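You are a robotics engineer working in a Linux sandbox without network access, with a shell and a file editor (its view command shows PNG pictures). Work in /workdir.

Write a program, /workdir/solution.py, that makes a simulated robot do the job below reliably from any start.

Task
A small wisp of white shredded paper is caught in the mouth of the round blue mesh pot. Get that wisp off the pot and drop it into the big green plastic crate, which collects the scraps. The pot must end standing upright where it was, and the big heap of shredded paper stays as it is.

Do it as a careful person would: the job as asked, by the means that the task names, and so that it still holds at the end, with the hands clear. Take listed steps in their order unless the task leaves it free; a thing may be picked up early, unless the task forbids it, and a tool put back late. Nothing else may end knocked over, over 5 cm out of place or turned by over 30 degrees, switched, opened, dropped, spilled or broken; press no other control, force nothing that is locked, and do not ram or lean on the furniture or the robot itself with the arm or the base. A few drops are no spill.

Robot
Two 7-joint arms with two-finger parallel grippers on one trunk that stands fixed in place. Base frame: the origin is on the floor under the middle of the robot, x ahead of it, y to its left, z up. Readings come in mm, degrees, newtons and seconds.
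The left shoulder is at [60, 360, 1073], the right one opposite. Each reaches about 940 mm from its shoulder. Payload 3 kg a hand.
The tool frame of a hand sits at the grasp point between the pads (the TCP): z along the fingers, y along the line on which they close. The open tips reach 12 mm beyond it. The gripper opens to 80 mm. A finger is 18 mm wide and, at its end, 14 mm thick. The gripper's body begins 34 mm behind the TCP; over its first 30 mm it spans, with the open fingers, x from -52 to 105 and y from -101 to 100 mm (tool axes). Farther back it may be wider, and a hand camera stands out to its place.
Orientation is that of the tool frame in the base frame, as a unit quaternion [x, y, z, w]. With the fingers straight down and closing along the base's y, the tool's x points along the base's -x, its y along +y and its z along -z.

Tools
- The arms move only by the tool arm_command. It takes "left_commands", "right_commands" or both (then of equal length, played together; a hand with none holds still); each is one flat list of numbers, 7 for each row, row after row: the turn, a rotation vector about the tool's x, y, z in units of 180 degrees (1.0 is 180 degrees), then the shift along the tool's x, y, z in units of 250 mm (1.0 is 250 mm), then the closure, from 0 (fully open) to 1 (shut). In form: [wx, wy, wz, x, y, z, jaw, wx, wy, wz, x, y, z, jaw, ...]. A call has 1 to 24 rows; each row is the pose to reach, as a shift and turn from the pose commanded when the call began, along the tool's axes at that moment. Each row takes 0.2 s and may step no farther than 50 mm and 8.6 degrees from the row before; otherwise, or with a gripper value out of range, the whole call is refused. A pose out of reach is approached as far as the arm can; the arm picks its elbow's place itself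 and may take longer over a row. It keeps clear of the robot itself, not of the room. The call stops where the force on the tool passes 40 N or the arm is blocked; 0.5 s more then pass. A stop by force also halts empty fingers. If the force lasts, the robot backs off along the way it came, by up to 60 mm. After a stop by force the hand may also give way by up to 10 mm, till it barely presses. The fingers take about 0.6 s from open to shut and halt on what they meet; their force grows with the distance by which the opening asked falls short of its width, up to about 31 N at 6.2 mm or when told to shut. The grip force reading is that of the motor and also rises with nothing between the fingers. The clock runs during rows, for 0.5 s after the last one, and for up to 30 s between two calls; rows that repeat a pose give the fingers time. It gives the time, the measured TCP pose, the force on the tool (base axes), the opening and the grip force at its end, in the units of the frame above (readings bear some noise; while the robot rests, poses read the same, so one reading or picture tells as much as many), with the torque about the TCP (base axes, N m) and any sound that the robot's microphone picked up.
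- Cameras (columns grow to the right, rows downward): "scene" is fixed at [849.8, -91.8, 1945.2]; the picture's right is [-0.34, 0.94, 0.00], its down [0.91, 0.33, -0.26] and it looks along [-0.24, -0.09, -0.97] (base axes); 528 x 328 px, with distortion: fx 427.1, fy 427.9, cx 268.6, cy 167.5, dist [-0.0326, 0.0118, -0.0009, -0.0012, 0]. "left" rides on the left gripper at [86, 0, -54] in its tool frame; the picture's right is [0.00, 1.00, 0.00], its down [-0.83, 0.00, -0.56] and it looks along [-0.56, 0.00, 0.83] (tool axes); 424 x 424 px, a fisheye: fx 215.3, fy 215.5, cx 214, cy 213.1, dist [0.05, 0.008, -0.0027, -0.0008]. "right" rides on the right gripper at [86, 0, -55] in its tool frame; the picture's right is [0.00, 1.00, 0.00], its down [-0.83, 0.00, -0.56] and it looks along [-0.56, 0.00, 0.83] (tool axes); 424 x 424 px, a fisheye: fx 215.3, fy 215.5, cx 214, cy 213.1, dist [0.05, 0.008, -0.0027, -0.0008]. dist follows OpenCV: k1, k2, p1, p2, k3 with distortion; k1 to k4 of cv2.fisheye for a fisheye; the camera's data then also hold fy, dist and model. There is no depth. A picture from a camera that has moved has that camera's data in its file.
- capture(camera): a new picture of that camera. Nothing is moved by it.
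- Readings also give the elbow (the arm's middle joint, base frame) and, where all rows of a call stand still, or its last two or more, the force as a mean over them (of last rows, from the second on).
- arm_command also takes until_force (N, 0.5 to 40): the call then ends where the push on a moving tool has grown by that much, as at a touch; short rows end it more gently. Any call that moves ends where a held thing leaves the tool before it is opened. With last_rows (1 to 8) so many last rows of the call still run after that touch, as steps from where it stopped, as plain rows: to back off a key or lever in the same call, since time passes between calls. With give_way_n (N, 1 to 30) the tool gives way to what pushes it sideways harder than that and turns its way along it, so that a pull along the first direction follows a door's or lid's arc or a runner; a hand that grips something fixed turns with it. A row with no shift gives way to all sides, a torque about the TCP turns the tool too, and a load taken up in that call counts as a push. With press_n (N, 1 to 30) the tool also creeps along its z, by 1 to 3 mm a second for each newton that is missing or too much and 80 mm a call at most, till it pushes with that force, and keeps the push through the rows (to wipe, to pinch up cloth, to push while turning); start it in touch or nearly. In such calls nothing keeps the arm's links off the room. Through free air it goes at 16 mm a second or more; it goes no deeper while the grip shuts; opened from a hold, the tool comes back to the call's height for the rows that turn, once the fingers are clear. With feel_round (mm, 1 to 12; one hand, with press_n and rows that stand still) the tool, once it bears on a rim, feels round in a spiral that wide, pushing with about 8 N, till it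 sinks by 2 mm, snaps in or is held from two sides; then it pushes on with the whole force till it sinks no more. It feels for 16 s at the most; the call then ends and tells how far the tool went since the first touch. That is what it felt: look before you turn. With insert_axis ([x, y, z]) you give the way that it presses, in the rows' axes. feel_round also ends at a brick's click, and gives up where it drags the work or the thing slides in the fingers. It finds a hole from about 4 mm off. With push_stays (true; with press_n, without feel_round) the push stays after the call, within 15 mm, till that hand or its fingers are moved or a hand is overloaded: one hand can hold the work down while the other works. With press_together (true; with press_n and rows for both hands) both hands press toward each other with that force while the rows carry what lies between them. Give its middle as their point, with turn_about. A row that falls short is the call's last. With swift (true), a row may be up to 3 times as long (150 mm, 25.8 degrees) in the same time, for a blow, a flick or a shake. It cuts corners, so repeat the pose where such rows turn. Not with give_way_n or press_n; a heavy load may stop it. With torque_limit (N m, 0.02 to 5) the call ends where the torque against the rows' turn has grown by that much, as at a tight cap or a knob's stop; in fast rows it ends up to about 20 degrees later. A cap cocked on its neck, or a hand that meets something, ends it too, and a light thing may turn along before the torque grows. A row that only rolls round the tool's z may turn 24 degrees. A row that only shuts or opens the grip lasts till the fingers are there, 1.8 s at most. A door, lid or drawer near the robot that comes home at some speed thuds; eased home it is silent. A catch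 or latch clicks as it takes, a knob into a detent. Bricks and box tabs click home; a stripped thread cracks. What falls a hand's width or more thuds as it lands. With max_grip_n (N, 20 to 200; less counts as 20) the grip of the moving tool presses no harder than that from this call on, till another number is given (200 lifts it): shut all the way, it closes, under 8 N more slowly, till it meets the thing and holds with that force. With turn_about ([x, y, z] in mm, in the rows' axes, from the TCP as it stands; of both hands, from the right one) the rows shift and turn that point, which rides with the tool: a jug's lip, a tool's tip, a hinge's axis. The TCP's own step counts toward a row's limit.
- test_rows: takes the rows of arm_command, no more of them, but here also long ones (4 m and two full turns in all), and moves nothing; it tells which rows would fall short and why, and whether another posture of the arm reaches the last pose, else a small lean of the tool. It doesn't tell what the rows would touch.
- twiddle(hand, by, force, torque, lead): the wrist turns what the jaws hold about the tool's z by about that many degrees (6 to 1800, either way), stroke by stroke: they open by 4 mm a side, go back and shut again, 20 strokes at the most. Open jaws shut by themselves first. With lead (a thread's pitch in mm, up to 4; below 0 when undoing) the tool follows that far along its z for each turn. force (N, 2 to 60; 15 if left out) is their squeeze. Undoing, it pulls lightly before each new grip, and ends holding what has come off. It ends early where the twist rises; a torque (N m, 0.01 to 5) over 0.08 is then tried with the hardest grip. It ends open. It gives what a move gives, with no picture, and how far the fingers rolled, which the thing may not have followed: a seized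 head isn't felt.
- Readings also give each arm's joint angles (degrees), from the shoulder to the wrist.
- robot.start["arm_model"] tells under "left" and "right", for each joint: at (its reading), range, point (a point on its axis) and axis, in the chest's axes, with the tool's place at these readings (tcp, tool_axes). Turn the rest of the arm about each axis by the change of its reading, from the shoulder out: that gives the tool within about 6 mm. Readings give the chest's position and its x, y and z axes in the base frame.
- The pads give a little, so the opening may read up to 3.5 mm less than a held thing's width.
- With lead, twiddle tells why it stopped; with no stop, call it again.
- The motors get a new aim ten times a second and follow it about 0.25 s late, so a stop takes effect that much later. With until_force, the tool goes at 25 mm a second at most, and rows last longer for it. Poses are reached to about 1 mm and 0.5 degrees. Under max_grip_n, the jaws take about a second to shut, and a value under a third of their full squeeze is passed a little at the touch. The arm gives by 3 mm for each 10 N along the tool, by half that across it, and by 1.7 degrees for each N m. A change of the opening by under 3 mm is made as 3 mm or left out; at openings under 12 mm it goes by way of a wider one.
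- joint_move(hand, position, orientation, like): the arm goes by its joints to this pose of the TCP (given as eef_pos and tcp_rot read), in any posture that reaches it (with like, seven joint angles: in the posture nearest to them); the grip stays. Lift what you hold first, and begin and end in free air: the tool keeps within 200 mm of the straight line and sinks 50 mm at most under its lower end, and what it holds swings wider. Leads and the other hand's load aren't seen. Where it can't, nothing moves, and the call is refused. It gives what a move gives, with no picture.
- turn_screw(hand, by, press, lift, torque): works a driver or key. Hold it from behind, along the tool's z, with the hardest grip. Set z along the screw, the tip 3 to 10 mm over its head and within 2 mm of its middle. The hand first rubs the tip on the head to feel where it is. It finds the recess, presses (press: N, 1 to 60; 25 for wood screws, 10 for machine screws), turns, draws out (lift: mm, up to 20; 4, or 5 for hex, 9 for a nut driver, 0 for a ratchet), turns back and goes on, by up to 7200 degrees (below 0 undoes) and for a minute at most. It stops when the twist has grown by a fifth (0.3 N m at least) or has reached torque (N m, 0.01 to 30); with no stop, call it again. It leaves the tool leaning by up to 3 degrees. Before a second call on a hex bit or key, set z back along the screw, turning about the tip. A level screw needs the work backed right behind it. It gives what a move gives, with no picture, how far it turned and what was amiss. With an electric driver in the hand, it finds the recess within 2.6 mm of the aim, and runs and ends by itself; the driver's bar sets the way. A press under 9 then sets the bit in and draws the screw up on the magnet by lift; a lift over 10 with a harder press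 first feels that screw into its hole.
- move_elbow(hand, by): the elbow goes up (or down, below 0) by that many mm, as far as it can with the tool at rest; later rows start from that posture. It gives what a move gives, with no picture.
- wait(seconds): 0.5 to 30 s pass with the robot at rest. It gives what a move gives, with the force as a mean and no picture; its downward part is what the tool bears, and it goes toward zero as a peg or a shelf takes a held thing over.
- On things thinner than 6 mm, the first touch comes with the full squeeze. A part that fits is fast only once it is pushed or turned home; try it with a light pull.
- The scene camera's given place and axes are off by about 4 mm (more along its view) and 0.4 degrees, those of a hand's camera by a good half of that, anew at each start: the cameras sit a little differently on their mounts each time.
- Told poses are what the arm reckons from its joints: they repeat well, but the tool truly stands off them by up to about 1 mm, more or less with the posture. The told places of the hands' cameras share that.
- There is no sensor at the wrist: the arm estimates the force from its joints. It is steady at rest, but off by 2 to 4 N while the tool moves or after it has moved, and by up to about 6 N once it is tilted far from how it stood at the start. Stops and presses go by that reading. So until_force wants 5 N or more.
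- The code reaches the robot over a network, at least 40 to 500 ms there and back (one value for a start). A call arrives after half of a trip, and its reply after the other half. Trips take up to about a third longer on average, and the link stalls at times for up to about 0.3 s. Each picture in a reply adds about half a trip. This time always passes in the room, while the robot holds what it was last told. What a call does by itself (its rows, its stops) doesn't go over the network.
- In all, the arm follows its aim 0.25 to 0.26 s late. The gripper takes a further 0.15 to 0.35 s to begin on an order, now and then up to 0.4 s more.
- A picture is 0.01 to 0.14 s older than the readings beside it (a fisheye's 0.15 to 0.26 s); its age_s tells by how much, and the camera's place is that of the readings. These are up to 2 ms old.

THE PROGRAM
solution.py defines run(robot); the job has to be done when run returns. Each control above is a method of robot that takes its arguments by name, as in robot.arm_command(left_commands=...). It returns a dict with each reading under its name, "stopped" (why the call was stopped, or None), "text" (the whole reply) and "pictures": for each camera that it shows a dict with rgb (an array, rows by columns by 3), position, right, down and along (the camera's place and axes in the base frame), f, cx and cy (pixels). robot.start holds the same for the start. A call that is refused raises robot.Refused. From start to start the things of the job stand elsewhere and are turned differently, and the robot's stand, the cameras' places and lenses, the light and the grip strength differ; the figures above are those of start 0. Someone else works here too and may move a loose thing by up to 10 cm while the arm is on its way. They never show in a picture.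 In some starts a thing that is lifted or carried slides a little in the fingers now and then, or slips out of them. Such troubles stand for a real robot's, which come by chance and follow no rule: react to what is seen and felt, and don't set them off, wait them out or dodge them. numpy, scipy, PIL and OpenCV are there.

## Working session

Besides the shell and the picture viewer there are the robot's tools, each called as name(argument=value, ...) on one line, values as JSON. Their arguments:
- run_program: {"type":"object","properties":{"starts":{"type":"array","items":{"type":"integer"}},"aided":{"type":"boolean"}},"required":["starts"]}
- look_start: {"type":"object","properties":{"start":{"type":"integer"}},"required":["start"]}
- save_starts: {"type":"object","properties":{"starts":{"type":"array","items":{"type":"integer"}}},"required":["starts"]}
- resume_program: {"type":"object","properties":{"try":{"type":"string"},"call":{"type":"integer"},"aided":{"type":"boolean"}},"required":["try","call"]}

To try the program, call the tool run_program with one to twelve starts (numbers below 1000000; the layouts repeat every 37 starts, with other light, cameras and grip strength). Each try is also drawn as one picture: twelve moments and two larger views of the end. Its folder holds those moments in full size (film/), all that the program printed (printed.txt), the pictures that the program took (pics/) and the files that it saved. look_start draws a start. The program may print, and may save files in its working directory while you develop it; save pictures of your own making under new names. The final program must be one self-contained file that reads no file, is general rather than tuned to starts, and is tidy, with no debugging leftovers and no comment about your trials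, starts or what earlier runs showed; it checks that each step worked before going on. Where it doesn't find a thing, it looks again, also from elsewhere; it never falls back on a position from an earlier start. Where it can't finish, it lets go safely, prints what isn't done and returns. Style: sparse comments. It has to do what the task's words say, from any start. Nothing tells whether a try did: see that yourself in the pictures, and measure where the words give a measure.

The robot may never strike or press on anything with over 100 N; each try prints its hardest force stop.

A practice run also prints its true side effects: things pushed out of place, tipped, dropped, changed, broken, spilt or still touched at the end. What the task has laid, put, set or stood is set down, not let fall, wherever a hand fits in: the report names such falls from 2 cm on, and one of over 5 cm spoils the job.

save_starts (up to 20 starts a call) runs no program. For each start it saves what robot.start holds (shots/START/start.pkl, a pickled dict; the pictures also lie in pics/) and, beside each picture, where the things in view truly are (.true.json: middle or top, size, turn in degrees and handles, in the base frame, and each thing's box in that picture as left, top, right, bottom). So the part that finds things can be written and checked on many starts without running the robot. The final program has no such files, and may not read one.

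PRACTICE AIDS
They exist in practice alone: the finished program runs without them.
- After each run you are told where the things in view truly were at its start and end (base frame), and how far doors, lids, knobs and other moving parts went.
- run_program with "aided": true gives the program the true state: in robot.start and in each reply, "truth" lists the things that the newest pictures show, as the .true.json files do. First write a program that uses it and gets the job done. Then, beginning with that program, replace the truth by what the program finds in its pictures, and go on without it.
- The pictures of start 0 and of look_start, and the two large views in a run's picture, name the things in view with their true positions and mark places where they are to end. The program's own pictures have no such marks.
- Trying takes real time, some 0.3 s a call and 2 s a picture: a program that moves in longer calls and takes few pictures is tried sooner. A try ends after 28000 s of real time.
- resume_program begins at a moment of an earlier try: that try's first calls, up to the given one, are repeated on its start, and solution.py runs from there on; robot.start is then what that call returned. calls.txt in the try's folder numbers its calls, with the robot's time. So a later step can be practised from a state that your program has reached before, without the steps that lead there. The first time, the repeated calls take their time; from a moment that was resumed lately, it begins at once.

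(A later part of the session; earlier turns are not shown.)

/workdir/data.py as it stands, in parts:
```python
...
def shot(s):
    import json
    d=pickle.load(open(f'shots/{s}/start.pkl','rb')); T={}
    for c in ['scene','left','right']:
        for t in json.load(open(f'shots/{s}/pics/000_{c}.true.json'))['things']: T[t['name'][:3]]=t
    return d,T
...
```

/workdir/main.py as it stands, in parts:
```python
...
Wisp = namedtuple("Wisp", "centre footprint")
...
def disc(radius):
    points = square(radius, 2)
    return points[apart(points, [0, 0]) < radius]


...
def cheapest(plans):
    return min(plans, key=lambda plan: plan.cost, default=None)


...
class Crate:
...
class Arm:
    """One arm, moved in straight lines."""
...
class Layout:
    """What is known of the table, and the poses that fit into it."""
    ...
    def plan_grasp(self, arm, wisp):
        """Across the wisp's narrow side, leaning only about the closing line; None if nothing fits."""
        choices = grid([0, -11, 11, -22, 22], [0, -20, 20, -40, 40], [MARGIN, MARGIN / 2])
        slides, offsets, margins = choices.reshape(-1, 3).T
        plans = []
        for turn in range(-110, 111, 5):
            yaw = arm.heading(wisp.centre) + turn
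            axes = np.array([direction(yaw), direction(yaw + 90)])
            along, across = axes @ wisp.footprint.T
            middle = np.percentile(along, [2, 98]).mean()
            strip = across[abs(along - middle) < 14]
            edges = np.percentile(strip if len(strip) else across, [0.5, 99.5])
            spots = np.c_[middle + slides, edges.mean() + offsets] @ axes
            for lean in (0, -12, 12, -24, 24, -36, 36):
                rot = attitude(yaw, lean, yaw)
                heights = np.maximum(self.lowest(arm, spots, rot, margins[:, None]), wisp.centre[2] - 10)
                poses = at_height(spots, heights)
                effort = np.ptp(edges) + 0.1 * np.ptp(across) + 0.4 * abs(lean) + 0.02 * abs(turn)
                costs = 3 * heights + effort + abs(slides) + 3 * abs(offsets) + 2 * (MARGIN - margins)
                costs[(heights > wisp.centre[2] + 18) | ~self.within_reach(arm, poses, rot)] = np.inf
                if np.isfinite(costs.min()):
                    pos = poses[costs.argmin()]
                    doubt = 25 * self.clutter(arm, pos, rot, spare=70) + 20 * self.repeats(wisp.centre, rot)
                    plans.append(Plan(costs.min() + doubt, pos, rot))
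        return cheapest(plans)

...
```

run_program(starts=[200,201,202,203,204,205,206,207,208,209,210,211], aided=true)

```text
start 200: the program ran to its end; ended at 162 s after 95 calls; force stops 0; side effects: none; picture: runs/033_start200/film.png
truly, at the start (base frame, mm): wisp of shredded paper middle [680.0, 160.0, 865.0], turned -90.0 degrees; delivery crate middle [649.0, -306.0, 845.0], turned 79.0 degrees; pen pot middle [680.0, 160.0, 809.0], turned -90.0 degrees
truly, at the end (base frame, mm): wisp of shredded paper middle [699.0, -284.0, 789.0]; delivery crate middle [649.0, -306.0, 845.0], turned 79.0 degrees
truly, parts that move: upper blank right front tab turns from 90 (shut) to 0 (open) degrees: -0 at the start, -0 to -0 on the way, -0 at the end; lower blank right front tab turns from 90 (shut) to 0 (open) degrees: -0 at the start, -0 to -0 on the way, -0 at the end; tape roll turns from 0 (shut) to 360 (open) degrees: -0 at the start, -0 to -0 on the way, -0 at the end; upper blank right wall turns from 90 (shut) to 0 (open) degrees: 0 at the start, 0 to 0 on the way, 0 at the end
DROP edge 45 276 [680.0, 160.0, 809.0]
Done: the wisp lies in the crate and the pot stands in its place.

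start 201: the program ran to its end; ended at 149 s after 94 calls; force stops 0; side effects: none; picture: runs/033_start201/film.png
truly, at the start (base frame, mm): wisp of shredded paper middle [730.0, 160.0, 865.0], turned -90.0 degrees; delivery crate middle [745.0, -325.0, 845.0], turned 167.0 degrees; pen pot middle [730.0, 160.0, 809.0], turned -90.0 degrees
truly, at the end (base frame, mm): wisp of shredded paper middle [674.0, -297.0, 790.0]; delivery crate middle [745.0, -325.0, 845.0], turned 167.0 degrees
truly, parts that move: upper blank right front tab turns from 90 (shut) to 0 (open) degrees: -0 at the start, -0 to -0 on the way, -0 at the end; lower blank right front tab turns from 90 (shut) to 0 (open) degrees: -0 at the start, -0 to -0 on the way, -0 at the end; tape roll turns from 0 (shut) to 360 (open) degrees: -0 at the start, -0 to -0 on the way, -0 at the end; upper blank right wall turns from 90 (shut) to 0 (open) degrees: 0 at the start, 0 to 0 on the way, 0 at the end
DROP edge 45 344 [731.0, 160.0, 808.0]
Done: the wisp lies in the crate and the pot stands in its place.

start 202: the program ran to its end; ended at 165 s after 99 calls; force stops 0; side effects: none; picture: runs/033_start202/film.png
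truly, at the start (base frame, mm): wisp of shredded paper middle [680.0, 160.0, 865.0], turned -90.0 degrees; delivery crate middle [704.0, -277.0, 845.0], turned 131.0 degrees; pen pot middle [680.0, 160.0, 809.0], turned -90.0 degrees
truly, at the end (base frame, mm): wisp of shredded paper middle [682.0, -274.0, 792.0]; delivery crate middle [704.0, -277.0, 845.0], turned 131.0 degrees
truly, parts that move: upper blank right front tab turns from 90 (shut) to 0 (open) degrees: -0 at the start, -0 to -0 on the way, -0 at the end; lower blank right front tab turns from 90 (shut) to 0 (open) degrees: -0 at the start, -0 to -0 on the way, -0 at the end; tape roll turns from 0 (shut) to 360 (open) degrees: -0 at the start, -0 to -0 on the way, -0 at the end; upper blank right wall turns from 90 (shut) to 0 (open) degrees: 0 at the start, 0 to 0 on the way, 0 at the end
DROP pot 0 204 [679.0, 174.0, 874.0]
Done: the wisp lies in the crate and the pot stands in its place.

start 203: the program ran to its end; ended at 154 s after 99 calls; force stops 0; side effects: none; picture: runs/033_start203/film.png
truly, at the start (base frame, mm): wisp of shredded paper middle [730.0, 160.0, 865.0], turned -90.0 degrees; delivery crate middle [779.0, -201.0, 845.0], turned 21.0 degrees
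truly, at the end (base frame, mm): wisp of shredded paper middle [811.0, -244.0, 789.0]; delivery crate middle [779.0, -201.0, 845.0], turned 21.0 degrees
truly, parts that move: upper blank right front tab turns from 90 (shut) to 0 (open) degrees: -0 at the start, -0 to -0 on the way, -0 at the end; lower blank right front tab turns from 90 (shut) to 0 (open) degrees: -0 at the start, -0 to -0 on the way, -0 at the end; upper blank right wall turns from 90 (shut) to 0 (open) degrees: 0 at the start, 0 to 0 on the way, 0 at the end; tape roll turns from 0 (shut) to 360 (open) degrees: -0 at the start, -0 to -0 on the way, -0 at the end
DROP table 111.0 222 [737.0, 54.0, 780.0]
Done: the wisp lies in the crate and the pot stands in its place.

start 204: the program ran to its end; ended at 172 s after 126 calls; force stops 0; side effects: none; picture: runs/033_start204/film.png
truly, at the start (base frame, mm): wisp of shredded paper middle [630.0, 110.0, 865.0], turned -90.0 degrees; delivery crate middle [714.0, -189.0, 845.0], turned 95.0 degrees; pen pot middle [630.0, 110.0, 809.0], turned -90.0 degrees; gift with a red bow middle [910.0, 207.0, 859.0], turned -89.0 degrees
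truly, at the end (base frame, mm): wisp of shredded paper middle [693.0, 78.0, 780.0]; delivery crate middle [714.0, -189.0, 845.0], turned 96.0 degrees; pen pot middle [630.0, 110.0, 809.0], turned -90.0 degrees; gift with a red bow middle [910.0, 207.0, 859.0], turned -89.0 degrees; maroon gift middle [911.0, 209.0, 792.0], turned -90.0 degrees
truly, parts that move: upper blank right front tab turns from 90 (shut) to 0 (open) degrees: -0 at the start, -0 to -0 on the way, -0 at the end; lower blank right front tab turns from 90 (shut) to 0 (open) degrees: -0 at the start, -0 to -0 on the way, -0 at the end; upper blank right wall turns from 90 (shut) to 0 (open) degrees: 0 at the start, 0 to 0 on the way, 0 at the end; upper blank front wall turns from 90 (shut) to 0 (open) degrees: 0 at the start, 0 to 0 on the way, 0 at the end
DROP wall 65 120 [693.0, 78.0, 780.0]
Setback: the wisp slipped out of the fingers
Setback: the hand has no room there
Setback: the hand has no room there
Setback: the hand has no room there
Setback: the hand has no room there
Setback: the hand has no room there
Setback: the hand has no room there
Setback: the hand has no room there
Not done: the wisp has not been seen to reach the crate

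start 205: the program ran to its end; ended at 193 s after 131 calls; force stops 0; side effects: none; picture: runs/033_start205/film.png
truly, at the start (base frame, mm): wisp of shredded paper middle [630.0, 160.0, 865.0], turned -90.0 degrees; delivery crate middle [633.0, -134.0, 845.0], turned 100.0 degrees; pen pot middle [630.0, 160.0, 809.0], turned -90.0 degrees
truly, at the end (base frame, mm): wisp of shredded paper middle [578.0, 113.0, 775.0]; delivery crate middle [633.0, -134.0, 845.0], turned 100.0 degrees; pen pot middle [630.0, 160.0, 809.0], turned -90.0 degrees; gift with a red bow middle [910.0, 257.0, 859.0], turned -89.0 degrees; maroon gift middle [911.0, 259.0, 792.0], turned -91.0 degrees
truly, parts that move: upper blank right front tab turns from 90 (shut) to 0 (open) degrees: -0 at the start, -0 to -0 on the way, -0 at the end; lower blank right front tab turns from 90 (shut) to 0 (open) degrees: -0 at the start, -0 to -0 on the way, -0 at the end; upper blank right wall turns from 90 (shut) to 0 (open) degrees: 0 at the start, 0 to 0 on the way, 0 at the end; tape roll turns from 0 (shut) to 360 (open) degrees: -0 at the start, -0 to -0 on the way, -0 at the end; upper blank front wall turns from 90 (shut) to 0 (open) degrees: 0 at the start, 0 to 0 on the way, 0 at the end
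DROP rim 98 98 [578.0, 113.0, 775.0]
Setback: the wisp slipped out of the fingers
Setback: the hand has no room there
Setback: the hand has no room there
Setback: the hand has no room there
Setback: the hand has no room there
Setback: the hand has no room there
Setback: the hand has no room there
Setback: the hand has no room there
Not done: the wisp has not been seen to reach the crate

start 206: the program ran to its end; ended at 195 s after 100 calls; force stops 0; side effects: none; picture: runs/033_start206/film.png
truly, at the start (base frame, mm): wisp of shredded paper middle [680.0, 160.0, 865.0], turned -90.0 degrees; delivery crate middle [730.0, -203.0, 845.0], turned -123.0 degrees; pen pot middle [680.0, 160.0, 809.0], turned -90.0 degrees
truly, at the end (base frame, mm): wisp of shredded paper middle [793.0, -142.0, 793.0]; delivery crate middle [730.0, -203.0, 845.0], turned -123.0 degrees
truly, parts that move: upper blank right front tab turns from 90 (shut) to 0 (open) degrees: -0 at the start, -0 to -0 on the way, -0 at the end; lower blank right front tab turns from 90 (shut) to 0 (open) degrees: -0 at the start, -0 to -0 on the way, -0 at the end; tape roll turns from 0 (shut) to 360 (open) degrees: -0 at the start, -0 to -0 on the way, -0 at the end; upper blank right wall turns from 90 (shut) to 0 (open) degrees: 0 at the start, 0 to 0 on the way, 0 at the end
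DROP edge 45 148 [795.0, 161.0, 780.0]
Done: the wisp lies in the crate and the pot stands in its place.

start 207: the program ran to its end; ended at 244 s after 187 calls; force stops 0; side effects: none; picture: runs/033_start207/film.png
truly, at the start (base frame, mm): wisp of shredded paper middle [680.0, 210.0, 865.0], turned -90.0 degrees; delivery crate middle [721.0, -101.0, 845.0], turned -29.0 degrees; pen pot middle [680.0, 210.0, 809.0], turned -90.0 degrees
truly, at the end (base frame, mm): wisp of shredded paper middle [743.0, 97.0, 776.0]; delivery crate middle [721.0, -101.0, 845.0], turned -29.0 degrees; pen pot middle [680.0, 210.0, 809.0], turned -90.0 degrees; gift with a red bow middle [960.0, 307.0, 859.0], turned -89.0 degrees; maroon gift middle [961.0, 309.0, 792.0], turned -91.0 degrees
truly, parts that move: upper blank right front tab turns from 90 (shut) to 0 (open) degrees: -0 at the start, -0 to -0 on the way, -0 at the end; lower blank right front tab turns from 90 (shut) to 0 (open) degrees: -0 at the start, -0 to -0 on the way, -0 at the end; tape roll turns from 0 (shut) to 360 (open) degrees: -0 at the start, -0 to -0 on the way, -0 at the end; upper blank right wall turns from 90 (shut) to 0 (open) degrees: 0 at the start, 0 to 0 on the way, 0 at the end
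DROP table 85 140 [734.0, 97.0, 793.0]
Setback: the wisp slipped out of the fingers
Setback: the hand has no room there
Setback: the fingers came up empty
Setback: the fingers came up empty
Setback: the hand has no room there
Setback: the hand has no room there
Setback: the hand has no room there
Setback: the hand has no room there
Not done: the wisp has not been seen to reach the crate

start 208: the program ran to its end; ended at 84 s after 61 calls; force stops 0; side effects: none; picture: runs/033_start208/film.png
truly, at the start (base frame, mm): wisp of shredded paper middle [630.0, 210.0, 865.0], turned -90.0 degrees; delivery crate middle [657.0, -208.0, 845.0], turned -157.0 degrees; pen pot middle [630.0, 210.0, 809.0], turned -90.0 degrees
truly, at the end (base frame, mm): wisp of shredded paper middle [753.0, -91.0, 787.0]; delivery crate middle [657.0, -208.0, 845.0], turned -157.0 degrees
truly, parts that move: upper blank right front tab turns from 90 (shut) to 0 (open) degrees: -0 at the start, -0 to -0 on the way, -0 at the end; lower blank right front tab turns from 90 (shut) to 0 (open) degrees: -0 at the start, -0 to -0 on the way, -0 at the end; tape roll turns from 0 (shut) to 360 (open) degrees: -0 at the start, -0 to -0 on the way, -0 at the end; upper blank right wall turns from 90 (shut) to 0 (open) degrees: 0 at the start, 0 to 0 on the way, 0 at the end
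DROP rim 278 278 [753.0, -91.0, 787.0]
Setback: the wisp slipped out of the fingers
Done: the wisp lies in the crate and the pot stands in its place.

start 209: the program ran to its end; ended at 320 s after 140 calls; force stops 0; side effects: none; picture: runs/033_start209/film.png
truly, at the start (base frame, mm): wisp of shredded paper middle [680.0, 160.0, 865.0], turned -90.0 degrees; delivery crate middle [703.0, -193.0, 845.0], turned 22.0 degrees
truly, at the end (base frame, mm): wisp of shredded paper middle [757.0, -60.0, 808.0]; delivery crate middle [703.0, -193.0, 845.0], turned 22.0 degrees
truly, parts that move: upper blank right front tab turns from 90 (shut) to 0 (open) degrees: -0 at the start, -0 to -0 on the way, -0 at the end; lower blank right front tab turns from 90 (shut) to 0 (open) degrees: -0 at the start, -0 to -0 on the way, -0 at the end; tape roll turns from 0 (shut) to 360 (open) degrees: -0 at the start, -0 to -0 on the way, -0 at the end; upper blank right wall turns from 90 (shut) to 0 (open) degrees: 0 at the start, 0 to 0 on the way, 0 at the end
DROP rim 206 206 [757.0, -60.0, 808.0]
Done: the wisp lies in the crate and the pot stands in its place.

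start 210: the program ran to its end; ended at 185 s after 94 calls; force stops 0; side effects: none; picture: runs/033_start210/film.png
truly, at the start (base frame, mm): wisp of shredded paper middle [680.0, 160.0, 865.0], turned -90.0 degrees; delivery crate middle [731.0, -110.0, 845.0], turned -22.0 degrees; pen pot middle [680.0, 160.0, 809.0], turned -90.0 degrees
truly, at the end (base frame, mm): wisp of shredded paper middle [723.0, -73.0, 784.0]; delivery crate middle [731.0, -110.0, 845.0], turned -22.0 degrees
truly, parts that move: upper blank right front tab turns from 90 (shut) to 0 (open) degrees: -0 at the start, -0 to -0 on the way, -0 at the end; lower blank right front tab turns from 90 (shut) to 0 (open) degrees: -0 at the start, -0 to -0 on the way, -0 at the end; tape roll turns from 0 (shut) to 360 (open) degrees: -0 at the start, -0 to -0 on the way, -0 at the end; upper blank right wall turns from 90 (shut) to 0 (open) degrees: 0 at the start, 0 to 0 on the way, 0 at the end; lower blank right wall turns from 90 (shut) to 0 (open) degrees: 0 at the start, 0 to 0 on the way, 0 at the end
DROP edge 45 106 [690.0, 160.0, 859.0]
Setback: the wisp slipped out of the fingers
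Done: the wisp lies in the crate and the pot stands in its place.

start 211: the program ran to its end; ended at 160 s after 99 calls; force stops 0; side effects: none; picture: runs/033_start211/film.png
truly, at the start (base frame, mm): wisp of shredded paper middle [680.0, 160.0, 865.0], turned -90.0 degrees; delivery crate middle [685.0, -271.0, 845.0], turned -126.0 degrees; pen pot middle [680.0, 160.0, 809.0], turned -90.0 degrees
truly, at the end (base frame, mm): wisp of shredded paper middle [749.0, -244.0, 791.0]; delivery crate middle [685.0, -271.0, 845.0], turned -126.0 degrees
truly, parts that move: upper blank right front tab turns from 90 (shut) to 0 (open) degrees: -0 at the start, -0 to -0 on the way, -0 at the end; lower blank right front tab turns from 90 (shut) to 0 (open) degrees: -0 at the start, -0 to -0 on the way, -0 at the end; tape roll turns from 0 (shut) to 360 (open) degrees: -0 at the start, -0 to -0 on the way, -0 at the end; upper blank right wall turns from 90 (shut) to 0 (open) degrees: 0 at the start, 0 to 0 on the way, 0 at the end
DROP edge 45 200 [663.0, 142.0, 869.0]
Done: the wisp lies in the crate and the pot stands in its place.
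```

run_program(starts=[212,213,214,215,216,217,218,219,220,221,222,223], aided=true)

```text
start 212: the program ran to its end; ended at 149 s after 126 calls; force stops 0; side effects: none; picture: runs/034_start212/film.png
truly, at the start (base frame, mm): wisp of shredded paper middle [680.0, 210.0, 865.0], turned -90.0 degrees; delivery crate middle [676.0, -109.0, 845.0], turned 97.0 degrees
truly, at the end (base frame, mm): wisp of shredded paper middle [752.0, 158.0, 780.0]; delivery crate middle [676.0, -109.0, 845.0], turned 97.0 degrees; pen pot middle [680.0, 210.0, 809.0], turned -90.0 degrees; gift with a red bow middle [960.0, 307.0, 859.0], turned -89.0 degrees; maroon gift middle [961.0, 309.0, 792.0], turned -91.0 degrees
truly, parts that move: upper blank right front tab turns from 90 (shut) to 0 (open) degrees: -0 at the start, -0 to -0 on the way, -0 at the end; lower blank right front tab turns from 90 (shut) to 0 (open) degrees: -0 at the start, -0 to -0 on the way, -0 at the end; tape roll turns from 0 (shut) to 360 (open) degrees: -0 at the start, -0 to -0 on the way, -0 at the end; upper blank right wall turns from 90 (shut) to 0 (open) degrees: 0 at the start, 0 to 0 on the way, 0 at the end; lower blank right wall turns from 90 (shut) to 0 (open) degrees: 0 at the start, 0 to 0 on the way, 0 at the end
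DROP table 85 128 [752.0, 158.0, 780.0]
Setback: the wisp slipped out of the fingers
Setback: the hand has no room there
Setback: the hand has no room there
Setback: the hand has no room there
Setback: the hand has no room there
Setback: the hand has no room there
Setback: the hand has no room there
Setback: the hand has no room there
Not done: the wisp has not been seen to reach the crate

start 213: the program ran to its end; ended at 154 s after 100 calls; force stops 0; side effects: none; picture: runs/034_start213/film.png
truly, at the start (base frame, mm): wisp of shredded paper middle [630.0, 160.0, 865.0], turned -90.0 degrees; delivery crate middle [643.0, -135.0, 845.0], turned 15.0 degrees; pen pot middle [630.0, 160.0, 809.0], turned -90.0 degrees
truly, at the end (base frame, mm): wisp of shredded paper middle [644.0, -136.0, 783.0]; delivery crate middle [643.0, -135.0, 845.0], turned 15.0 degrees
truly, parts that move: upper blank right front tab turns from 90 (shut) to 0 (open) degrees: -0 at the start, -0 to -0 on the way, -0 at the end; lower blank right front tab turns from 90 (shut) to 0 (open) degrees: -0 at the start, -0 to -0 on the way, -0 at the end; upper blank right wall turns from 90 (shut) to 0 (open) degrees: 0 at the start, 0 to 0 on the way, 0 at the end; tape roll turns from 0 (shut) to 360 (open) degrees: -0 at the start, -0 to -0 on the way, -0 at the end; lower blank right wall turns from 90 (shut) to 0 (open) degrees: 0 at the start, 0 to 0 on the way, 0 at the end
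DROP rim 152 152 [597.0, 61.0, 774.0]
Setback: the wisp slipped out of the fingers
Done: the wisp lies in the crate and the pot stands in its place.

start 214: the program ran to its end; ended at 178 s after 100 calls; force stops 0; side effects: none; picture: runs/034_start214/film.png
truly, at the start (base frame, mm): wisp of shredded paper middle [680.0, 210.0, 865.0], turned -90.0 degrees; delivery crate middle [703.0, -140.0, 845.0], turned 11.0 degrees; pen pot middle [680.0, 210.0, 809.0], turned -90.0 degrees
truly, at the end (base frame, mm): wisp of shredded paper middle [694.0, -158.0, 790.0]; delivery crate middle [703.0, -140.0, 845.0], turned 11.0 degrees
truly, parts that move: upper blank right front tab turns from 90 (shut) to 0 (open) degrees: -0 at the start, -0 to -0 on the way, -0 at the end; lower blank right front tab turns from 90 (shut) to 0 (open) degrees: -0 at the start, -0 to -0 on the way, -0 at the end; tape roll turns from 0 (shut) to 360 (open) degrees: -0 at the start, -0 to -0 on the way, -0 at the end; upper blank right wall turns from 90 (shut) to 0 (open) degrees: 0 at the start, 0 to 0 on the way, 0 at the end
DROP pot 0 218 [688.0, 221.0, 869.0]
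Setback: the wisp slipped out of the fingers
Done: the wisp lies in the crate and the pot stands in its place.

start 215: the program ran to its end; ended at 253 s after 126 calls; force stops 0; side effects: none; picture: runs/034_start215/film.png
truly, at the start (base frame, mm): wisp of shredded paper middle [680.0, 110.0, 865.0], turned -90.0 degrees; delivery crate middle [739.0, -202.0, 845.0], turned -118.0 degrees; pen pot middle [680.0, 110.0, 809.0], turned -90.0 degrees
truly, at the end (base frame, mm): wisp of shredded paper middle [808.0, -203.0, 788.0]; delivery crate middle [739.0, -202.0, 845.0], turned -118.0 degrees
truly, parts that move: upper blank right front tab turns from 90 (shut) to 0 (open) degrees: -0 at the start, -0 to -0 on the way, -0 at the end; lower blank right front tab turns from 90 (shut) to 0 (open) degrees: -0 at the start, -0 to -0 on the way, -0 at the end; tape roll turns from 0 (shut) to 360 (open) degrees: -0 at the start, -0 to -0 on the way, -0 at the end; upper blank right wall turns from 90 (shut) to 0 (open) degrees: 0 at the start, 0 to 0 on the way, 0 at the end; lower blank right wall turns from 90 (shut) to 0 (open) degrees: 0 at the start, 0 to 0 on the way, 0 at the end
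DROP wall 37 92 [698.0, 88.0, 871.0]
Setback: the pot came along with the wisp
Done: the wisp lies in the crate and the pot stands in its place.

start 216: the program ran to its end; ended at 164 s after 101 calls; force stops 0; side effects: none; picture: runs/034_start216/film.png
truly, at the start (base frame, mm): wisp of shredded paper middle [630.0, 210.0, 865.0], turned -90.0 degrees; delivery crate middle [709.0, -230.0, 845.0], turned 1.0 degrees
truly, at the end (base frame, mm): wisp of shredded paper middle [657.0, -230.0, 785.0]; delivery crate middle [709.0, -230.0, 845.0], turned 1.0 degrees
DROP edge 45 308 [742.0, 117.0, 774.0]
Setback: the wisp slipped out of the fingers
Done: the wisp lies in the crate and the pot stands in its place.

start 217: the program ran to its end; ended at 182 s after 111 calls; force stops 0; side effects: none; picture: runs/034_start217/film.png
truly, at the start (base frame, mm): wisp of shredded paper middle [630.0, 160.0, 865.0], turned -90.0 degrees; delivery crate middle [662.0, -326.0, 845.0], turned 10.0 degrees; pen pot middle [630.0, 160.0, 809.0], turned -90.0 degrees
truly, at the end (base frame, mm): wisp of shredded paper middle [692.0, -320.0, 792.0]; delivery crate middle [662.0, -326.0, 845.0], turned 10.0 degrees
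DROP table 175.0 350 [632.0, -16.0, 780.0]
Done: the wisp lies in the crate and the pot stands in its place.

start 218: the program ran to its end; ended at 167 s after 126 calls; force stops 0; side effects: none; picture: runs/034_start218/film.png
truly, at the start (base frame, mm): wisp of shredded paper middle [730.0, 210.0, 865.0], turned -90.0 degrees; delivery crate middle [762.0, -81.0, 845.0], turned -5.0 degrees; pen pot middle [730.0, 210.0, 809.0], turned -90.0 degrees
truly, at the end (base frame, mm): wisp of shredded paper middle [786.0, 166.0, 780.0]; delivery crate middle [762.0, -81.0, 845.0], turned -5.0 degrees; pen pot middle [730.0, 210.0, 809.0], turned -90.0 degrees; gift with a red bow middle [1010.0, 307.0, 859.0], turned -89.0 degrees; maroon gift middle [1011.0, 309.0, 792.0], turned -91.0 degrees
truly, parts that move: upper blank right front tab turns from 90 (shut) to 0 (open) degrees: -0 at the start, -0 to -0 on the way, -0 at the end; lower blank right front tab turns from 90 (shut) to 0 (open) degrees: -0 at the start, -0 to -0 on the way, -0 at the end; upper blank right wall turns from 90 (shut) to 0 (open) degrees: 0 at the start, 0 to 0 on the way, 0 at the end; upper blank front wall turns from 90 (shut) to 0 (open) degrees: 0 at the start, 0 to 0 on the way, 0 at the end
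DROP table 85 150 [786.0, 166.0, 780.0]
Setback: the wisp slipped out of the fingers
Setback: the hand has no room there
Setback: the hand has no room there
Setback: the hand has no room there
Setback: the hand has no room there
Setback: the hand has no room there
Setback: the hand has no room there
Setback: the hand has no room there
Not done: the wisp has not been seen to reach the crate

start 219: the program ran to its end; ended at 240 s after 109 calls; force stops 0; side effects: none; picture: runs/034_start219/film.png
truly, at the start (base frame, mm): wisp of shredded paper middle [630.0, 210.0, 865.0], turned -90.0 degrees; delivery crate middle [659.0, -193.0, 845.0], turned 20.0 degrees; pen pot middle [630.0, 210.0, 809.0], turned -90.0 degrees
truly, at the end (base frame, mm): wisp of shredded paper middle [631.0, -202.0, 792.0]; delivery crate middle [659.0, -193.0, 845.0], turned 20.0 degrees
truly, parts that move: upper blank right front tab turns from 90 (shut) to 0 (open) degrees: -0 at the start, -0 to -0 on the way, -0 at the end; lower blank right front tab turns from 90 (shut) to 0 (open) degrees: -0 at the start, -0 to -0 on the way, -0 at the end; tape roll turns from 0 (shut) to 360 (open) degrees: -0 at the start, -0 to -0 on the way, -0 at the end; upper blank right wall turns from 90 (shut) to 0 (open) degrees: 0 at the start, 0 to 0 on the way, 0 at the end
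DROP pot 0 262 [634.0, 213.0, 875.0]
Setback: the wisp slipped out of the fingers
Done: the wisp lies in the crate and the pot stands in its place.

start 220: the program ran to its end; ended at 133 s after 71 calls; force stops 0; side effects: none; picture: runs/034_start220/film.png
truly, at the start (base frame, mm): wisp of shredded paper middle [730.0, 160.0, 865.0], turned -90.0 degrees; delivery crate middle [766.0, -232.0, 845.0], turned -137.0 degrees; pen pot middle [730.0, 160.0, 809.0], turned -90.0 degrees
truly, at the end (base frame, mm): wisp of shredded paper middle [669.0, -211.0, 786.0]; delivery crate middle [766.0, -232.0, 845.0], turned -137.0 degrees
truly, parts that move: upper blank right front tab turns from 90 (shut) to 0 (open) degrees: -0 at the start, -0 to -0 on the way, -0 at the end; lower blank right front tab turns from 90 (shut) to 0 (open) degrees: -0 at the start, -0 to -0 on the way, -0 at the end; tape roll turns from 0 (shut) to 360 (open) degrees: -0 at the start, -0 to -0 on the way, -0 at the end; upper blank right wall turns from 90 (shut) to 0 (open) degrees: 0 at the start, 0 to 0 on the way, 0 at the end; lower blank right wall turns from 90 (shut) to 0 (open) degrees: 0 at the start, 0 to 0 on the way, 0 at the end
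Setback: the left hand fell short
Done: the wisp lies in the crate and the pot stands in its place.

start 221: the program ran to its end; ended at 210 s after 100 calls; force stops 0; side effects: none; picture: runs/034_start221/film.png
truly, at the start (base frame, mm): wisp of shredded paper middle [630.0, 210.0, 865.0], turned -90.0 degrees; delivery crate middle [622.0, -94.0, 845.0], turned -6.0 degrees; pen pot middle [630.0, 210.0, 809.0], turned -90.0 degrees
truly, at the end (base frame, mm): wisp of shredded paper middle [661.0, -99.0, 787.0]; delivery crate middle [622.0, -94.0, 845.0], turned -6.0 degrees
truly, parts that move: upper blank right front tab turns from 90 (shut) to 0 (open) degrees: -0 at the start, -0 to -0 on the way, -0 at the end; lower blank right front tab turns from 90 (shut) to 0 (open) degrees: -0 at the start, -0 to -0 on the way, -0 at the end; upper blank right wall turns from 90 (shut) to 0 (open) degrees: 0 at the start, 0 to 0 on the way, 0 at the end; tape roll turns from 0 (shut) to 360 (open) degrees: -0 at the start, -0 to -0 on the way, -0 at the end
DROP table 85 160 [688.0, 153.0, 780.0]
Setback: the wisp slipped out of the fingers
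Done: the wisp lies in the crate and the pot stands in its place.

start 222: the program ran to its end; ended at 221 s after 103 calls; force stops 0; side effects: none; picture: runs/034_start222/film.png
truly, at the start (base frame, mm): wisp of shredded paper middle [680.0, 160.0, 865.0], turned -90.0 degrees; delivery crate middle [760.0, -242.0, 845.0], turned -65.0 degrees; pen pot middle [680.0, 160.0, 809.0], turned -90.0 degrees
truly, at the end (base frame, mm): wisp of shredded paper middle [790.0, -253.0, 793.0]; delivery crate middle [760.0, -242.0, 845.0], turned -65.0 degrees
truly, parts that move: upper blank right front tab turns from 90 (shut) to 0 (open) degrees: -0 at the start, -0 to -0 on the way, -0 at the end; lower blank right front tab turns from 90 (shut) to 0 (open) degrees: -0 at the start, -0 to -0 on the way, -0 at the end; tape roll turns from 0 (shut) to 360 (open) degrees: -0 at the start, -0 to -0 on the way, -0 at the end; upper blank right wall turns from 90 (shut) to 0 (open) degrees: 0 at the start, 0 to 0 on the way, 0 at the end
DROP pot 0 218 [683.0, 170.0, 873.0]
Done: the wisp lies in the crate and the pot stands in its place.

start 223: the program ran to its end; ended at 161 s after 101 calls; force stops 0; side effects: none; picture: runs/034_start223/film.png
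truly, at the start (base frame, mm): wisp of shredded paper middle [680.0, 110.0, 865.0], turned -90.0 degrees; delivery crate middle [686.0, -270.0, 845.0], turned 81.0 degrees; pen pot middle [680.0, 110.0, 809.0], turned -90.0 degrees
truly, at the end (base frame, mm): wisp of shredded paper middle [711.0, -253.0, 791.0]; delivery crate middle [686.0, -270.0, 845.0], turned 81.0 degrees
truly, parts that move: upper blank right front tab turns from 90 (shut) to 0 (open) degrees: -0 at the start, -0 to -0 on the way, -0 at the end; lower blank right front tab turns from 90 (shut) to 0 (open) degrees: -0 at the start, -0 to -0 on the way, -0 at the end; upper blank right wall turns from 90 (shut) to 0 (open) degrees: 0 at the start, 0 to 0 on the way, 0 at the end
DROP wall 137 192 [684.0, -13.0, 779.0]
Done: the wisp lies in the crate and the pot stands in its place.
```

```bash
cd /workdir && cp main.py solution.py && md5sum solution.py
```

```text
fd56652a1aa06e8caa363eab6be21845  solution.py
```

```bash
cd /workdir && grep -n -B4 -A3 -E "DROP" runs/034_start220/log.txt | head; grep -n -A6 "holding -> True" runs/034_start220/log.txt | head -14 | cut -c1-220
sed 's/grid(\[0, -11, 11, -22, 22\], \[0, -20, 20, -40, 40\]/grid([0, -11, 11, -22, 22, -33, 33], [0, -18, 18, -36, 36, -54, 54]/' main.py > main_w.py; diff main.py main_w.py
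cat > t38.py <<'EOF'
import numpy as np,main as A,main_w as B,data,time
class R: pass
for s,p in ((204,(693,78)),(205,(578,113)),(207,(743,97)),(212,(752,158)),(218,(786,166)),(204,(696,39)),(204,(719,42)),(206,(735,108)),(210,(749,73))):
    d,T=data.shot(s%37); R.start=d; o=[]
    for S in (A,B):
        L=S.Layout(); L.table=760.; L.crate=S.Crate(*T['del']['centre'][:2],T['del']['yaw'],760.); L.pot=np.array(T['wis']['centre'][:2]); L.clutter=lambda *a,**k:0
        t=time.time(); P=S.cheapest([q for h in('left','right') if (q:=L.plan_grasp(S.Arm(R,h),S.Wisp(np.append(p,779.),np.array(p)+S.disc(35))))])
        o.append((P and (P.pos-[*p,0]).round(),round(time.time()-t,1)))
    print(s,p,o)
EOF
python t38.py
```

```text
52:   holding -> True  0.0s
53-78.0 left [ 744.6  -27.9 1034.8] [-102.2    0.1   -0.1] F [-0.9, -0.5, -0.9] w 3.6 
54:   holding -> True  0.0s
55-      sight_pot 1.24 [727.7 151.8]
56-   track_pot [view,view,view] -> True pot [727.7 151.8] 0.2s
57-   look_round -> True crate [ 763.4 -235. ] 43.3 table 760.0 pot [727.7 151.8] 1.1s
58-   plan_drop left -> Plan(863,[ 730.6 -265.9  957.9],[-97.8 -35.8 -37.6])  0.9s
59-   plan_drop left -> Plan(863,[ 730.6 -265.9  957.9],[-97.8 -35.8 -37.6])  0.9s
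60-85.0 left [ 729.6 -265.9 1034.5] [-98.1 -35.7 -37.6] F [-1.3, -1.5, 0.4] w 3.6 
--
64:   holding -> True  0.0s
65-90.8 left [ 731.4 -265.3  958.1] [-98.1 -35.7 -37.6] F [-1.9, -2.0, 0.3] w 3.6 
66-93.6 left [ 731.4 -265.2  958.2] [-98.1 -35.7 -37.6] F [-1.9, -2.2, 0.2] w 80.0 
67-95.4 left [ 731.1 -265.1 1035.5] [-98.1 -35.6 -37.7] F [-1.7, -2.0, 0.0] w 80.0 
466c466
<         choices = grid([0, -11, 11, -22, 22], [0, -20, 20, -40, 40], [MARGIN, MARGIN / 2])
---
>         choices = grid([0, -11, 11, -22, 22, -33, 33], [0, -18, 18, -36, 36, -54, 54], [MARGIN, MARGIN / 2])
204 (693, 78) [(None, 2.2), (array([ 16.,  34., 787.]), 3.9)]
205 (578, 113) [(None, 1.8), (array([-21.,  44., 792.]), 2.6)]
207 (743, 97) [(None, 1.5), (array([ 52.,  26., 787.]), 2.9)]
212 (752, 158) [(None, 2.0), (None, 3.3)]
218 (786, 166) [(None, 2.1), (None, 3.9)]
204 (696, 39) [(None, 2.0), (None, 3.3)]
204 (719, 42) [(None, 2.1), (array([ 59.,  22., 777.]), 3.6)]
206 (735, 108) [(None, 2.0), (None, 3.3)]
210 (749, 73) [(None, 1.9), (None, 3.5)]
```

```bash
cd /workdir && cmp main.py solution.py && diff main_v3.py solution.py; grep -n -E "open\(|truth|_log|pickle" solution.py; python -m py_compile solution.py && echo compiled
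```

```text
439,440c439,440
<     def clutter(self, arm, pos, rot):
<         """The share of the hand's low parts that would not have bare cloth under and round them."""
---
>     def clutter(self, arm, pos, rot, spare=0):
>         """How deep the hand dips, on average, where neither cloth nor crate is seen; not within spare of pos."""
443c443,444
<         return np.mean((points[..., 2] < self.table + CRATE_HEIGHT) & ~bare)
---
>         unknown = ~bare & (self.crate.outside(points) > MARGIN) & (apart(points, pos) >= spare)
>         return np.mean(unknown * np.maximum(self.crate.rim - points[..., 2], 0))
465c466,467
<         slides, margins = grid([0, -11, 11, -22, 22], [MARGIN, MARGIN / 2]).reshape(-1, 2).T
---
>         choices = grid([0, -11, 11, -22, 22], [0, -20, 20, -40, 40], [MARGIN, MARGIN / 2])
>         slides, offsets, margins = choices.reshape(-1, 3).T
474c476
<             spots = np.outer(middle + slides, axes[0]) + edges.mean() * axes[1]
---
>             spots = np.c_[middle + slides, edges.mean() + offsets] @ axes
480c482
<                 costs = 3 * heights + effort + abs(slides) + 2 * (MARGIN - margins)
---
>                 costs = 3 * heights + effort + abs(slides) + 3 * abs(offsets) + 2 * (MARGIN - margins)
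484c486
<                     doubt = 60 * self.clutter(arm, pos, rot) + 20 * self.repeats(wisp.centre, rot)
---
>                     doubt = 25 * self.clutter(arm, pos, rot, spare=70) + 20 * self.repeats(wisp.centre, rot)
681,682c683,685
<                       if apart(place, self.last_place) < 400]
<             in_crate = any(map(self.crate.holds, places)) or any(map(self.crate.shows_wisp, self.views[1:]))
---
>                       if min(apart(place, self.last_place), apart(place, self.pot)) < 400]
>             # Only the hands' cameras count: from afar, a white part of the arm can pass for the wisp.
>             in_crate = any(map(self.crate.shows_wisp, self.views[1:]))
compiled
```

run_program(starts=[2000,2001,2002,2003,2004,2005,2006,2007,2008,2009,2010,2011])

```text
start 2000: the program ran to its end; ended at 123 s after 56 calls; force stops 0; side effects: none; picture: runs/035_start2000/film.png
truly, at the start (base frame, mm): wisp of shredded paper middle [630.0, 160.0, 865.0], turned -90.0 degrees; delivery crate middle [697.0, -276.0, 845.0], turned -152.0 degrees; pen pot middle [630.0, 160.0, 809.0], turned -90.0 degrees
truly, at the end (base frame, mm): wisp of shredded paper middle [695.0, -321.0, 790.0]; delivery crate middle [697.0, -276.0, 845.0], turned -152.0 degrees
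truly, parts that move: upper blank right front tab turns from 90 (shut) to 0 (open) degrees: -0 at the start, -0 to -0 on the way, -0 at the end; lower blank right front tab turns from 90 (shut) to 0 (open) degrees: -0 at the start, -0 to -0 on the way, -0 at the end; tape roll turns from 0 (shut) to 360 (open) degrees: -0 at the start, -0 to -0 on the way, -0 at the end; upper blank right wall turns from 90 (shut) to 0 (open) degrees: 0 at the start, 0 to 0 on the way, 0 at the end
Done: the wisp lies in the crate and the pot stands in its place.

start 2001: the program ran to its end; ended at 106 s after 56 calls; force stops 0; side effects: none; picture: runs/035_start2001/film.png
truly, at the start (base frame, mm): wisp of shredded paper middle [730.0, 110.0, 865.0], turned -90.0 degrees; delivery crate middle [759.0, -305.0, 845.0], turned -50.0 degrees
truly, at the end (base frame, mm): wisp of shredded paper middle [729.0, -308.0, 792.0]; delivery crate middle [759.0, -305.0, 845.0], turned -50.0 degrees
truly, parts that move: upper blank right front tab turns from 90 (shut) to 0 (open) degrees: -0 at the start, -0 to -0 on the way, -0 at the end; lower blank right front tab turns from 90 (shut) to 0 (open) degrees: -0 at the start, -0 to -0 on the way, -0 at the end; upper blank right wall turns from 90 (shut) to 0 (open) degrees: 0 at the start, 0 to 0 on the way, 0 at the end; upper blank front wall turns from 90 (shut) to 0 (open) degrees: 0 at the start, 0 to 0 on the way, 0 at the end
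Done: the wisp lies in the crate and the pot stands in its place.

start 2002: the program ran to its end; ended at 101 s after 58 calls; force stops 0; side effects: none; picture: runs/035_start2002/film.png
truly, at the start (base frame, mm): wisp of shredded paper middle [680.0, 210.0, 865.0], turned -90.0 degrees; delivery crate middle [703.0, -45.0, 845.0], turned 8.0 degrees; pen pot middle [680.0, 210.0, 809.0], turned -90.0 degrees
truly, at the end (base frame, mm): wisp of shredded paper middle [698.0, -39.0, 792.0]; delivery crate middle [703.0, -45.0, 845.0], turned 8.0 degrees
truly, parts that move: upper blank right front tab turns from 90 (shut) to 0 (open) degrees: -0 at the start, -0 to -0 on the way, -0 at the end; lower blank right front tab turns from 90 (shut) to 0 (open) degrees: -0 at the start, -0 to -0 on the way, -0 at the end; tape roll turns from 0 (shut) to 360 (open) degrees: -0 at the start, -0 to -0 on the way, -0 at the end; upper blank right wall turns from 90 (shut) to 0 (open) degrees: 0 at the start, 0 to 0 on the way, 0 at the end; lower blank right wall turns from 90 (shut) to 0 (open) degrees: 0 at the start, 0 to 0 on the way, 0 at the end
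Done: the wisp lies in the crate and the pot stands in its place.

start 2003: the program ran to its end; ended at 111 s after 57 calls; force stops 0; side effects: none; picture: runs/035_start2003/film.png
truly, at the start (base frame, mm): wisp of shredded paper middle [680.0, 160.0, 865.0], turned -90.0 degrees; delivery crate middle [719.0, -192.0, 845.0], turned 94.0 degrees
truly, at the end (base frame, mm): wisp of shredded paper middle [719.0, -159.0, 792.0]; delivery crate middle [719.0, -192.0, 845.0], turned 94.0 degrees
truly, parts that move: upper blank right front tab turns from 90 (shut) to 0 (open) degrees: -0 at the start, -0 to -0 on the way, -0 at the end; lower blank right front tab turns from 90 (shut) to 0 (open) degrees: -0 at the start, -0 to -0 on the way, -0 at the end; tape roll turns from 0 (shut) to 360 (open) degrees: -0 at the start, -0 to -0 on the way, -0 at the end; upper blank right wall turns from 90 (shut) to 0 (open) degrees: 0 at the start, 0 to 0 on the way, 0 at the end; lower blank right wall turns from 90 (shut) to 0 (open) degrees: 0 at the start, 0 to 0 on the way, 0 at the end
Done: the wisp lies in the crate and the pot stands in its place.

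start 2004: the program ran to its end; ended at 126 s after 75 calls; force stops 0; side effects: none; picture: runs/035_start2004/film.png
truly, at the start (base frame, mm): wisp of shredded paper middle [680.0, 160.0, 865.0], turned -90.0 degrees; delivery crate middle [705.0, -207.0, 845.0], turned 175.0 degrees; pen pot middle [680.0, 160.0, 809.0], turned -90.0 degrees
truly, at the end (base frame, mm): wisp of shredded paper middle [665.0, -191.0, 788.0]; delivery crate middle [705.0, -207.0, 845.0], turned 175.0 degrees
truly, parts that move: upper blank right front tab turns from 90 (shut) to 0 (open) degrees: -0 at the start, -0 to -0 on the way, -0 at the end; lower blank right front tab turns from 90 (shut) to 0 (open) degrees: -0 at the start, -0 to -0 on the way, -0 at the end; upper blank right wall turns from 90 (shut) to 0 (open) degrees: 0 at the start, 0 to 0 on the way, 0 at the end; tape roll turns from 0 (shut) to 360 (open) degrees: -0 at the start, -0 to -0 on the way, -0 at the end
Setback: the wisp is not seen where it was
Done: the wisp lies in the crate and the pot stands in its place.

start 2005: the program ran to its end; ended at 106 s after 57 calls; force stops 0; side effects: none; picture: runs/035_start2005/film.png
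truly, at the start (base frame, mm): wisp of shredded paper middle [630.0, 210.0, 865.0], turned -90.0 degrees; delivery crate middle [662.0, -260.0, 845.0], turned -13.0 degrees; pen pot middle [630.0, 210.0, 809.0], turned -90.0 degrees
truly, at the end (base frame, mm): wisp of shredded paper middle [632.0, -273.0, 790.0]; delivery crate middle [662.0, -260.0, 845.0], turned -13.0 degrees
Done: the wisp lies in the crate and the pot stands in its place.

start 2006: the program ran to its end; ended at 124 s after 58 calls; force stops 0; side effects: none; picture: runs/035_start2006/film.png
truly, at the start (base frame, mm): wisp of shredded paper middle [680.0, 210.0, 865.0], turned -90.0 degrees; delivery crate middle [685.0, -115.0, 845.0], turned 85.0 degrees; pen pot middle [680.0, 210.0, 809.0], turned -90.0 degrees
truly, at the end (base frame, mm): wisp of shredded paper middle [680.0, -72.0, 790.0]; delivery crate middle [685.0, -115.0, 845.0], turned 85.0 degrees
truly, parts that move: upper blank right front tab turns from 90 (shut) to 0 (open) degrees: -0 at the start, -0 to -0 on the way, -0 at the end; lower blank right front tab turns from 90 (shut) to 0 (open) degrees: -0 at the start, -0 to -0 on the way, -0 at the end; upper blank right wall turns from 90 (shut) to 0 (open) degrees: 0 at the start, 0 to 0 on the way, 0 at the end; tape roll turns from 0 (shut) to 360 (open) degrees: -0 at the start, -0 to -0 on the way, -0 at the end
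Done: the wisp lies in the crate and the pot stands in its place.

start 2007: the program ran to its end; ended at 115 s after 57 calls; force stops 0; side effects: none; picture: runs/035_start2007/film.png
truly, at the start (base frame, mm): wisp of shredded paper middle [680.0, 160.0, 865.0], turned -90.0 degrees; delivery crate middle [734.0, -227.0, 845.0], turned -42.0 degrees; pen pot middle [680.0, 160.0, 809.0], turned -90.0 degrees
truly, at the end (base frame, mm): wisp of shredded paper middle [716.0, -237.0, 791.0]; delivery crate middle [734.0, -227.0, 845.0], turned -42.0 degrees
truly, parts that move: upper blank right front tab turns from 90 (shut) to 0 (open) degrees: -0 at the start, -0 to -0 on the way, -0 at the end; lower blank right front tab turns from 90 (shut) to 0 (open) degrees: -0 at the start, -0 to -0 on the way, -0 at the end; tape roll turns from 0 (shut) to 360 (open) degrees: -0 at the start, -0 to -0 on the way, -0 at the end; upper blank right wall turns from 90 (shut) to 0 (open) degrees: 0 at the start, 0 to 0 on the way, 0 at the end
Done: the wisp lies in the crate and the pot stands in its place.

start 2008: the program ran to its end; ended at 135 s after 58 calls; force stops 0; side effects: none; picture: runs/035_start2008/film.png
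truly, at the start (base frame, mm): wisp of shredded paper middle [630.0, 160.0, 865.0], turned -90.0 degrees; delivery crate middle [655.0, -233.0, 845.0], turned 86.0 degrees; pen pot middle [630.0, 160.0, 809.0], turned -90.0 degrees; gift with a red bow middle [910.0, 257.0, 859.0], turned -89.0 degrees
truly, at the end (base frame, mm): wisp of shredded paper middle [656.0, -168.0, 792.0]; delivery crate middle [655.0, -233.0, 845.0], turned 86.0 degrees
truly, parts that move: upper blank right front tab turns from 90 (shut) to 0 (open) degrees: -0 at the start, -0 to -0 on the way, -0 at the end; lower blank right front tab turns from 90 (shut) to 0 (open) degrees: -0 at the start, -0 to -0 on the way, -0 at the end; tape roll turns from 0 (shut) to 360 (open) degrees: -0 at the start, -0 to -0 on the way, -0 at the end; upper blank right wall turns from 90 (shut) to 0 (open) degrees: 0 at the start, 0 to 0 on the way, 0 at the end; lower blank right wall turns from 90 (shut) to 0 (open) degrees: 0 at the start, 0 to 0 on the way, 0 at the end
Done: the wisp lies in the crate and the pot stands in its place.

start 2009: the program ran to its end; ended at 95 s after 57 calls; force stops 0; side effects: none; picture: runs/035_start2009/film.png
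truly, at the start (base frame, mm): wisp of shredded paper middle [630.0, 160.0, 865.0], turned -90.0 degrees; delivery crate middle [684.0, -322.0, 845.0], turned -177.0 degrees; pen pot middle [630.0, 160.0, 809.0], turned -90.0 degrees
truly, at the end (base frame, mm): wisp of shredded paper middle [607.0, -415.0, 792.0]; delivery crate middle [684.0, -322.0, 845.0], turned -177.0 degrees
Done: the wisp lies in the crate and the pot stands in its place.

start 2010: the program ran to its end; ended at 120 s after 57 calls; force stops 0; side effects: none; picture: runs/035_start2010/film.png
truly, at the start (base frame, mm): wisp of shredded paper middle [680.0, 160.0, 865.0], turned -90.0 degrees; delivery crate middle [751.0, -242.0, 845.0], turned 134.0 degrees
truly, at the end (base frame, mm): wisp of shredded paper middle [746.0, -250.0, 792.0]; delivery crate middle [751.0, -242.0, 845.0], turned 134.0 degrees
truly, parts that move: upper blank right front tab turns from 90 (shut) to 0 (open) degrees: -0 at the start, -0 to -0 on the way, -0 at the end; lower blank right front tab turns from 90 (shut) to 0 (open) degrees: -0 at the start, -0 to -0 on the way, -0 at the end; tape roll turns from 0 (shut) to 360 (open) degrees: -0 at the start, -0 to -0 on the way, -0 at the end; upper blank right wall turns from 90 (shut) to 0 (open) degrees: 0 at the start, 0 to 0 on the way, 0 at the end
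Done: the wisp lies in the crate and the pot stands in its place.

start 2011: the program ran to its end; ended at 117 s after 57 calls; force stops 0; side effects: none; picture: runs/035_start2011/film.png
truly, at the start (base frame, mm): wisp of shredded paper middle [730.0, 160.0, 865.0], turned -90.0 degrees; delivery crate middle [753.0, -143.0, 845.0], turned 19.0 degrees
truly, at the end (base frame, mm): wisp of shredded paper middle [730.0, -176.0, 792.0]; delivery crate middle [753.0, -143.0, 845.0], turned 19.0 degrees
truly, parts that move: upper blank right front tab turns from 90 (shut) to 0 (open) degrees: -0 at the start, -0 to -0 on the way, -0 at the end; lower blank right front tab turns from 90 (shut) to 0 (open) degrees: -0 at the start, -0 to -0 on the way, -0 at the end; upper blank right wall turns from 90 (shut) to 0 (open) degrees: 0 at the start, 0 to 0 on the way, 0 at the end; upper blank front wall turns from 90 (shut) to 0 (open) degrees: 0 at the start, 0 to 0 on the way, 0 at the end
Done: the wisp lies in the crate and the pot stands in its place.
```

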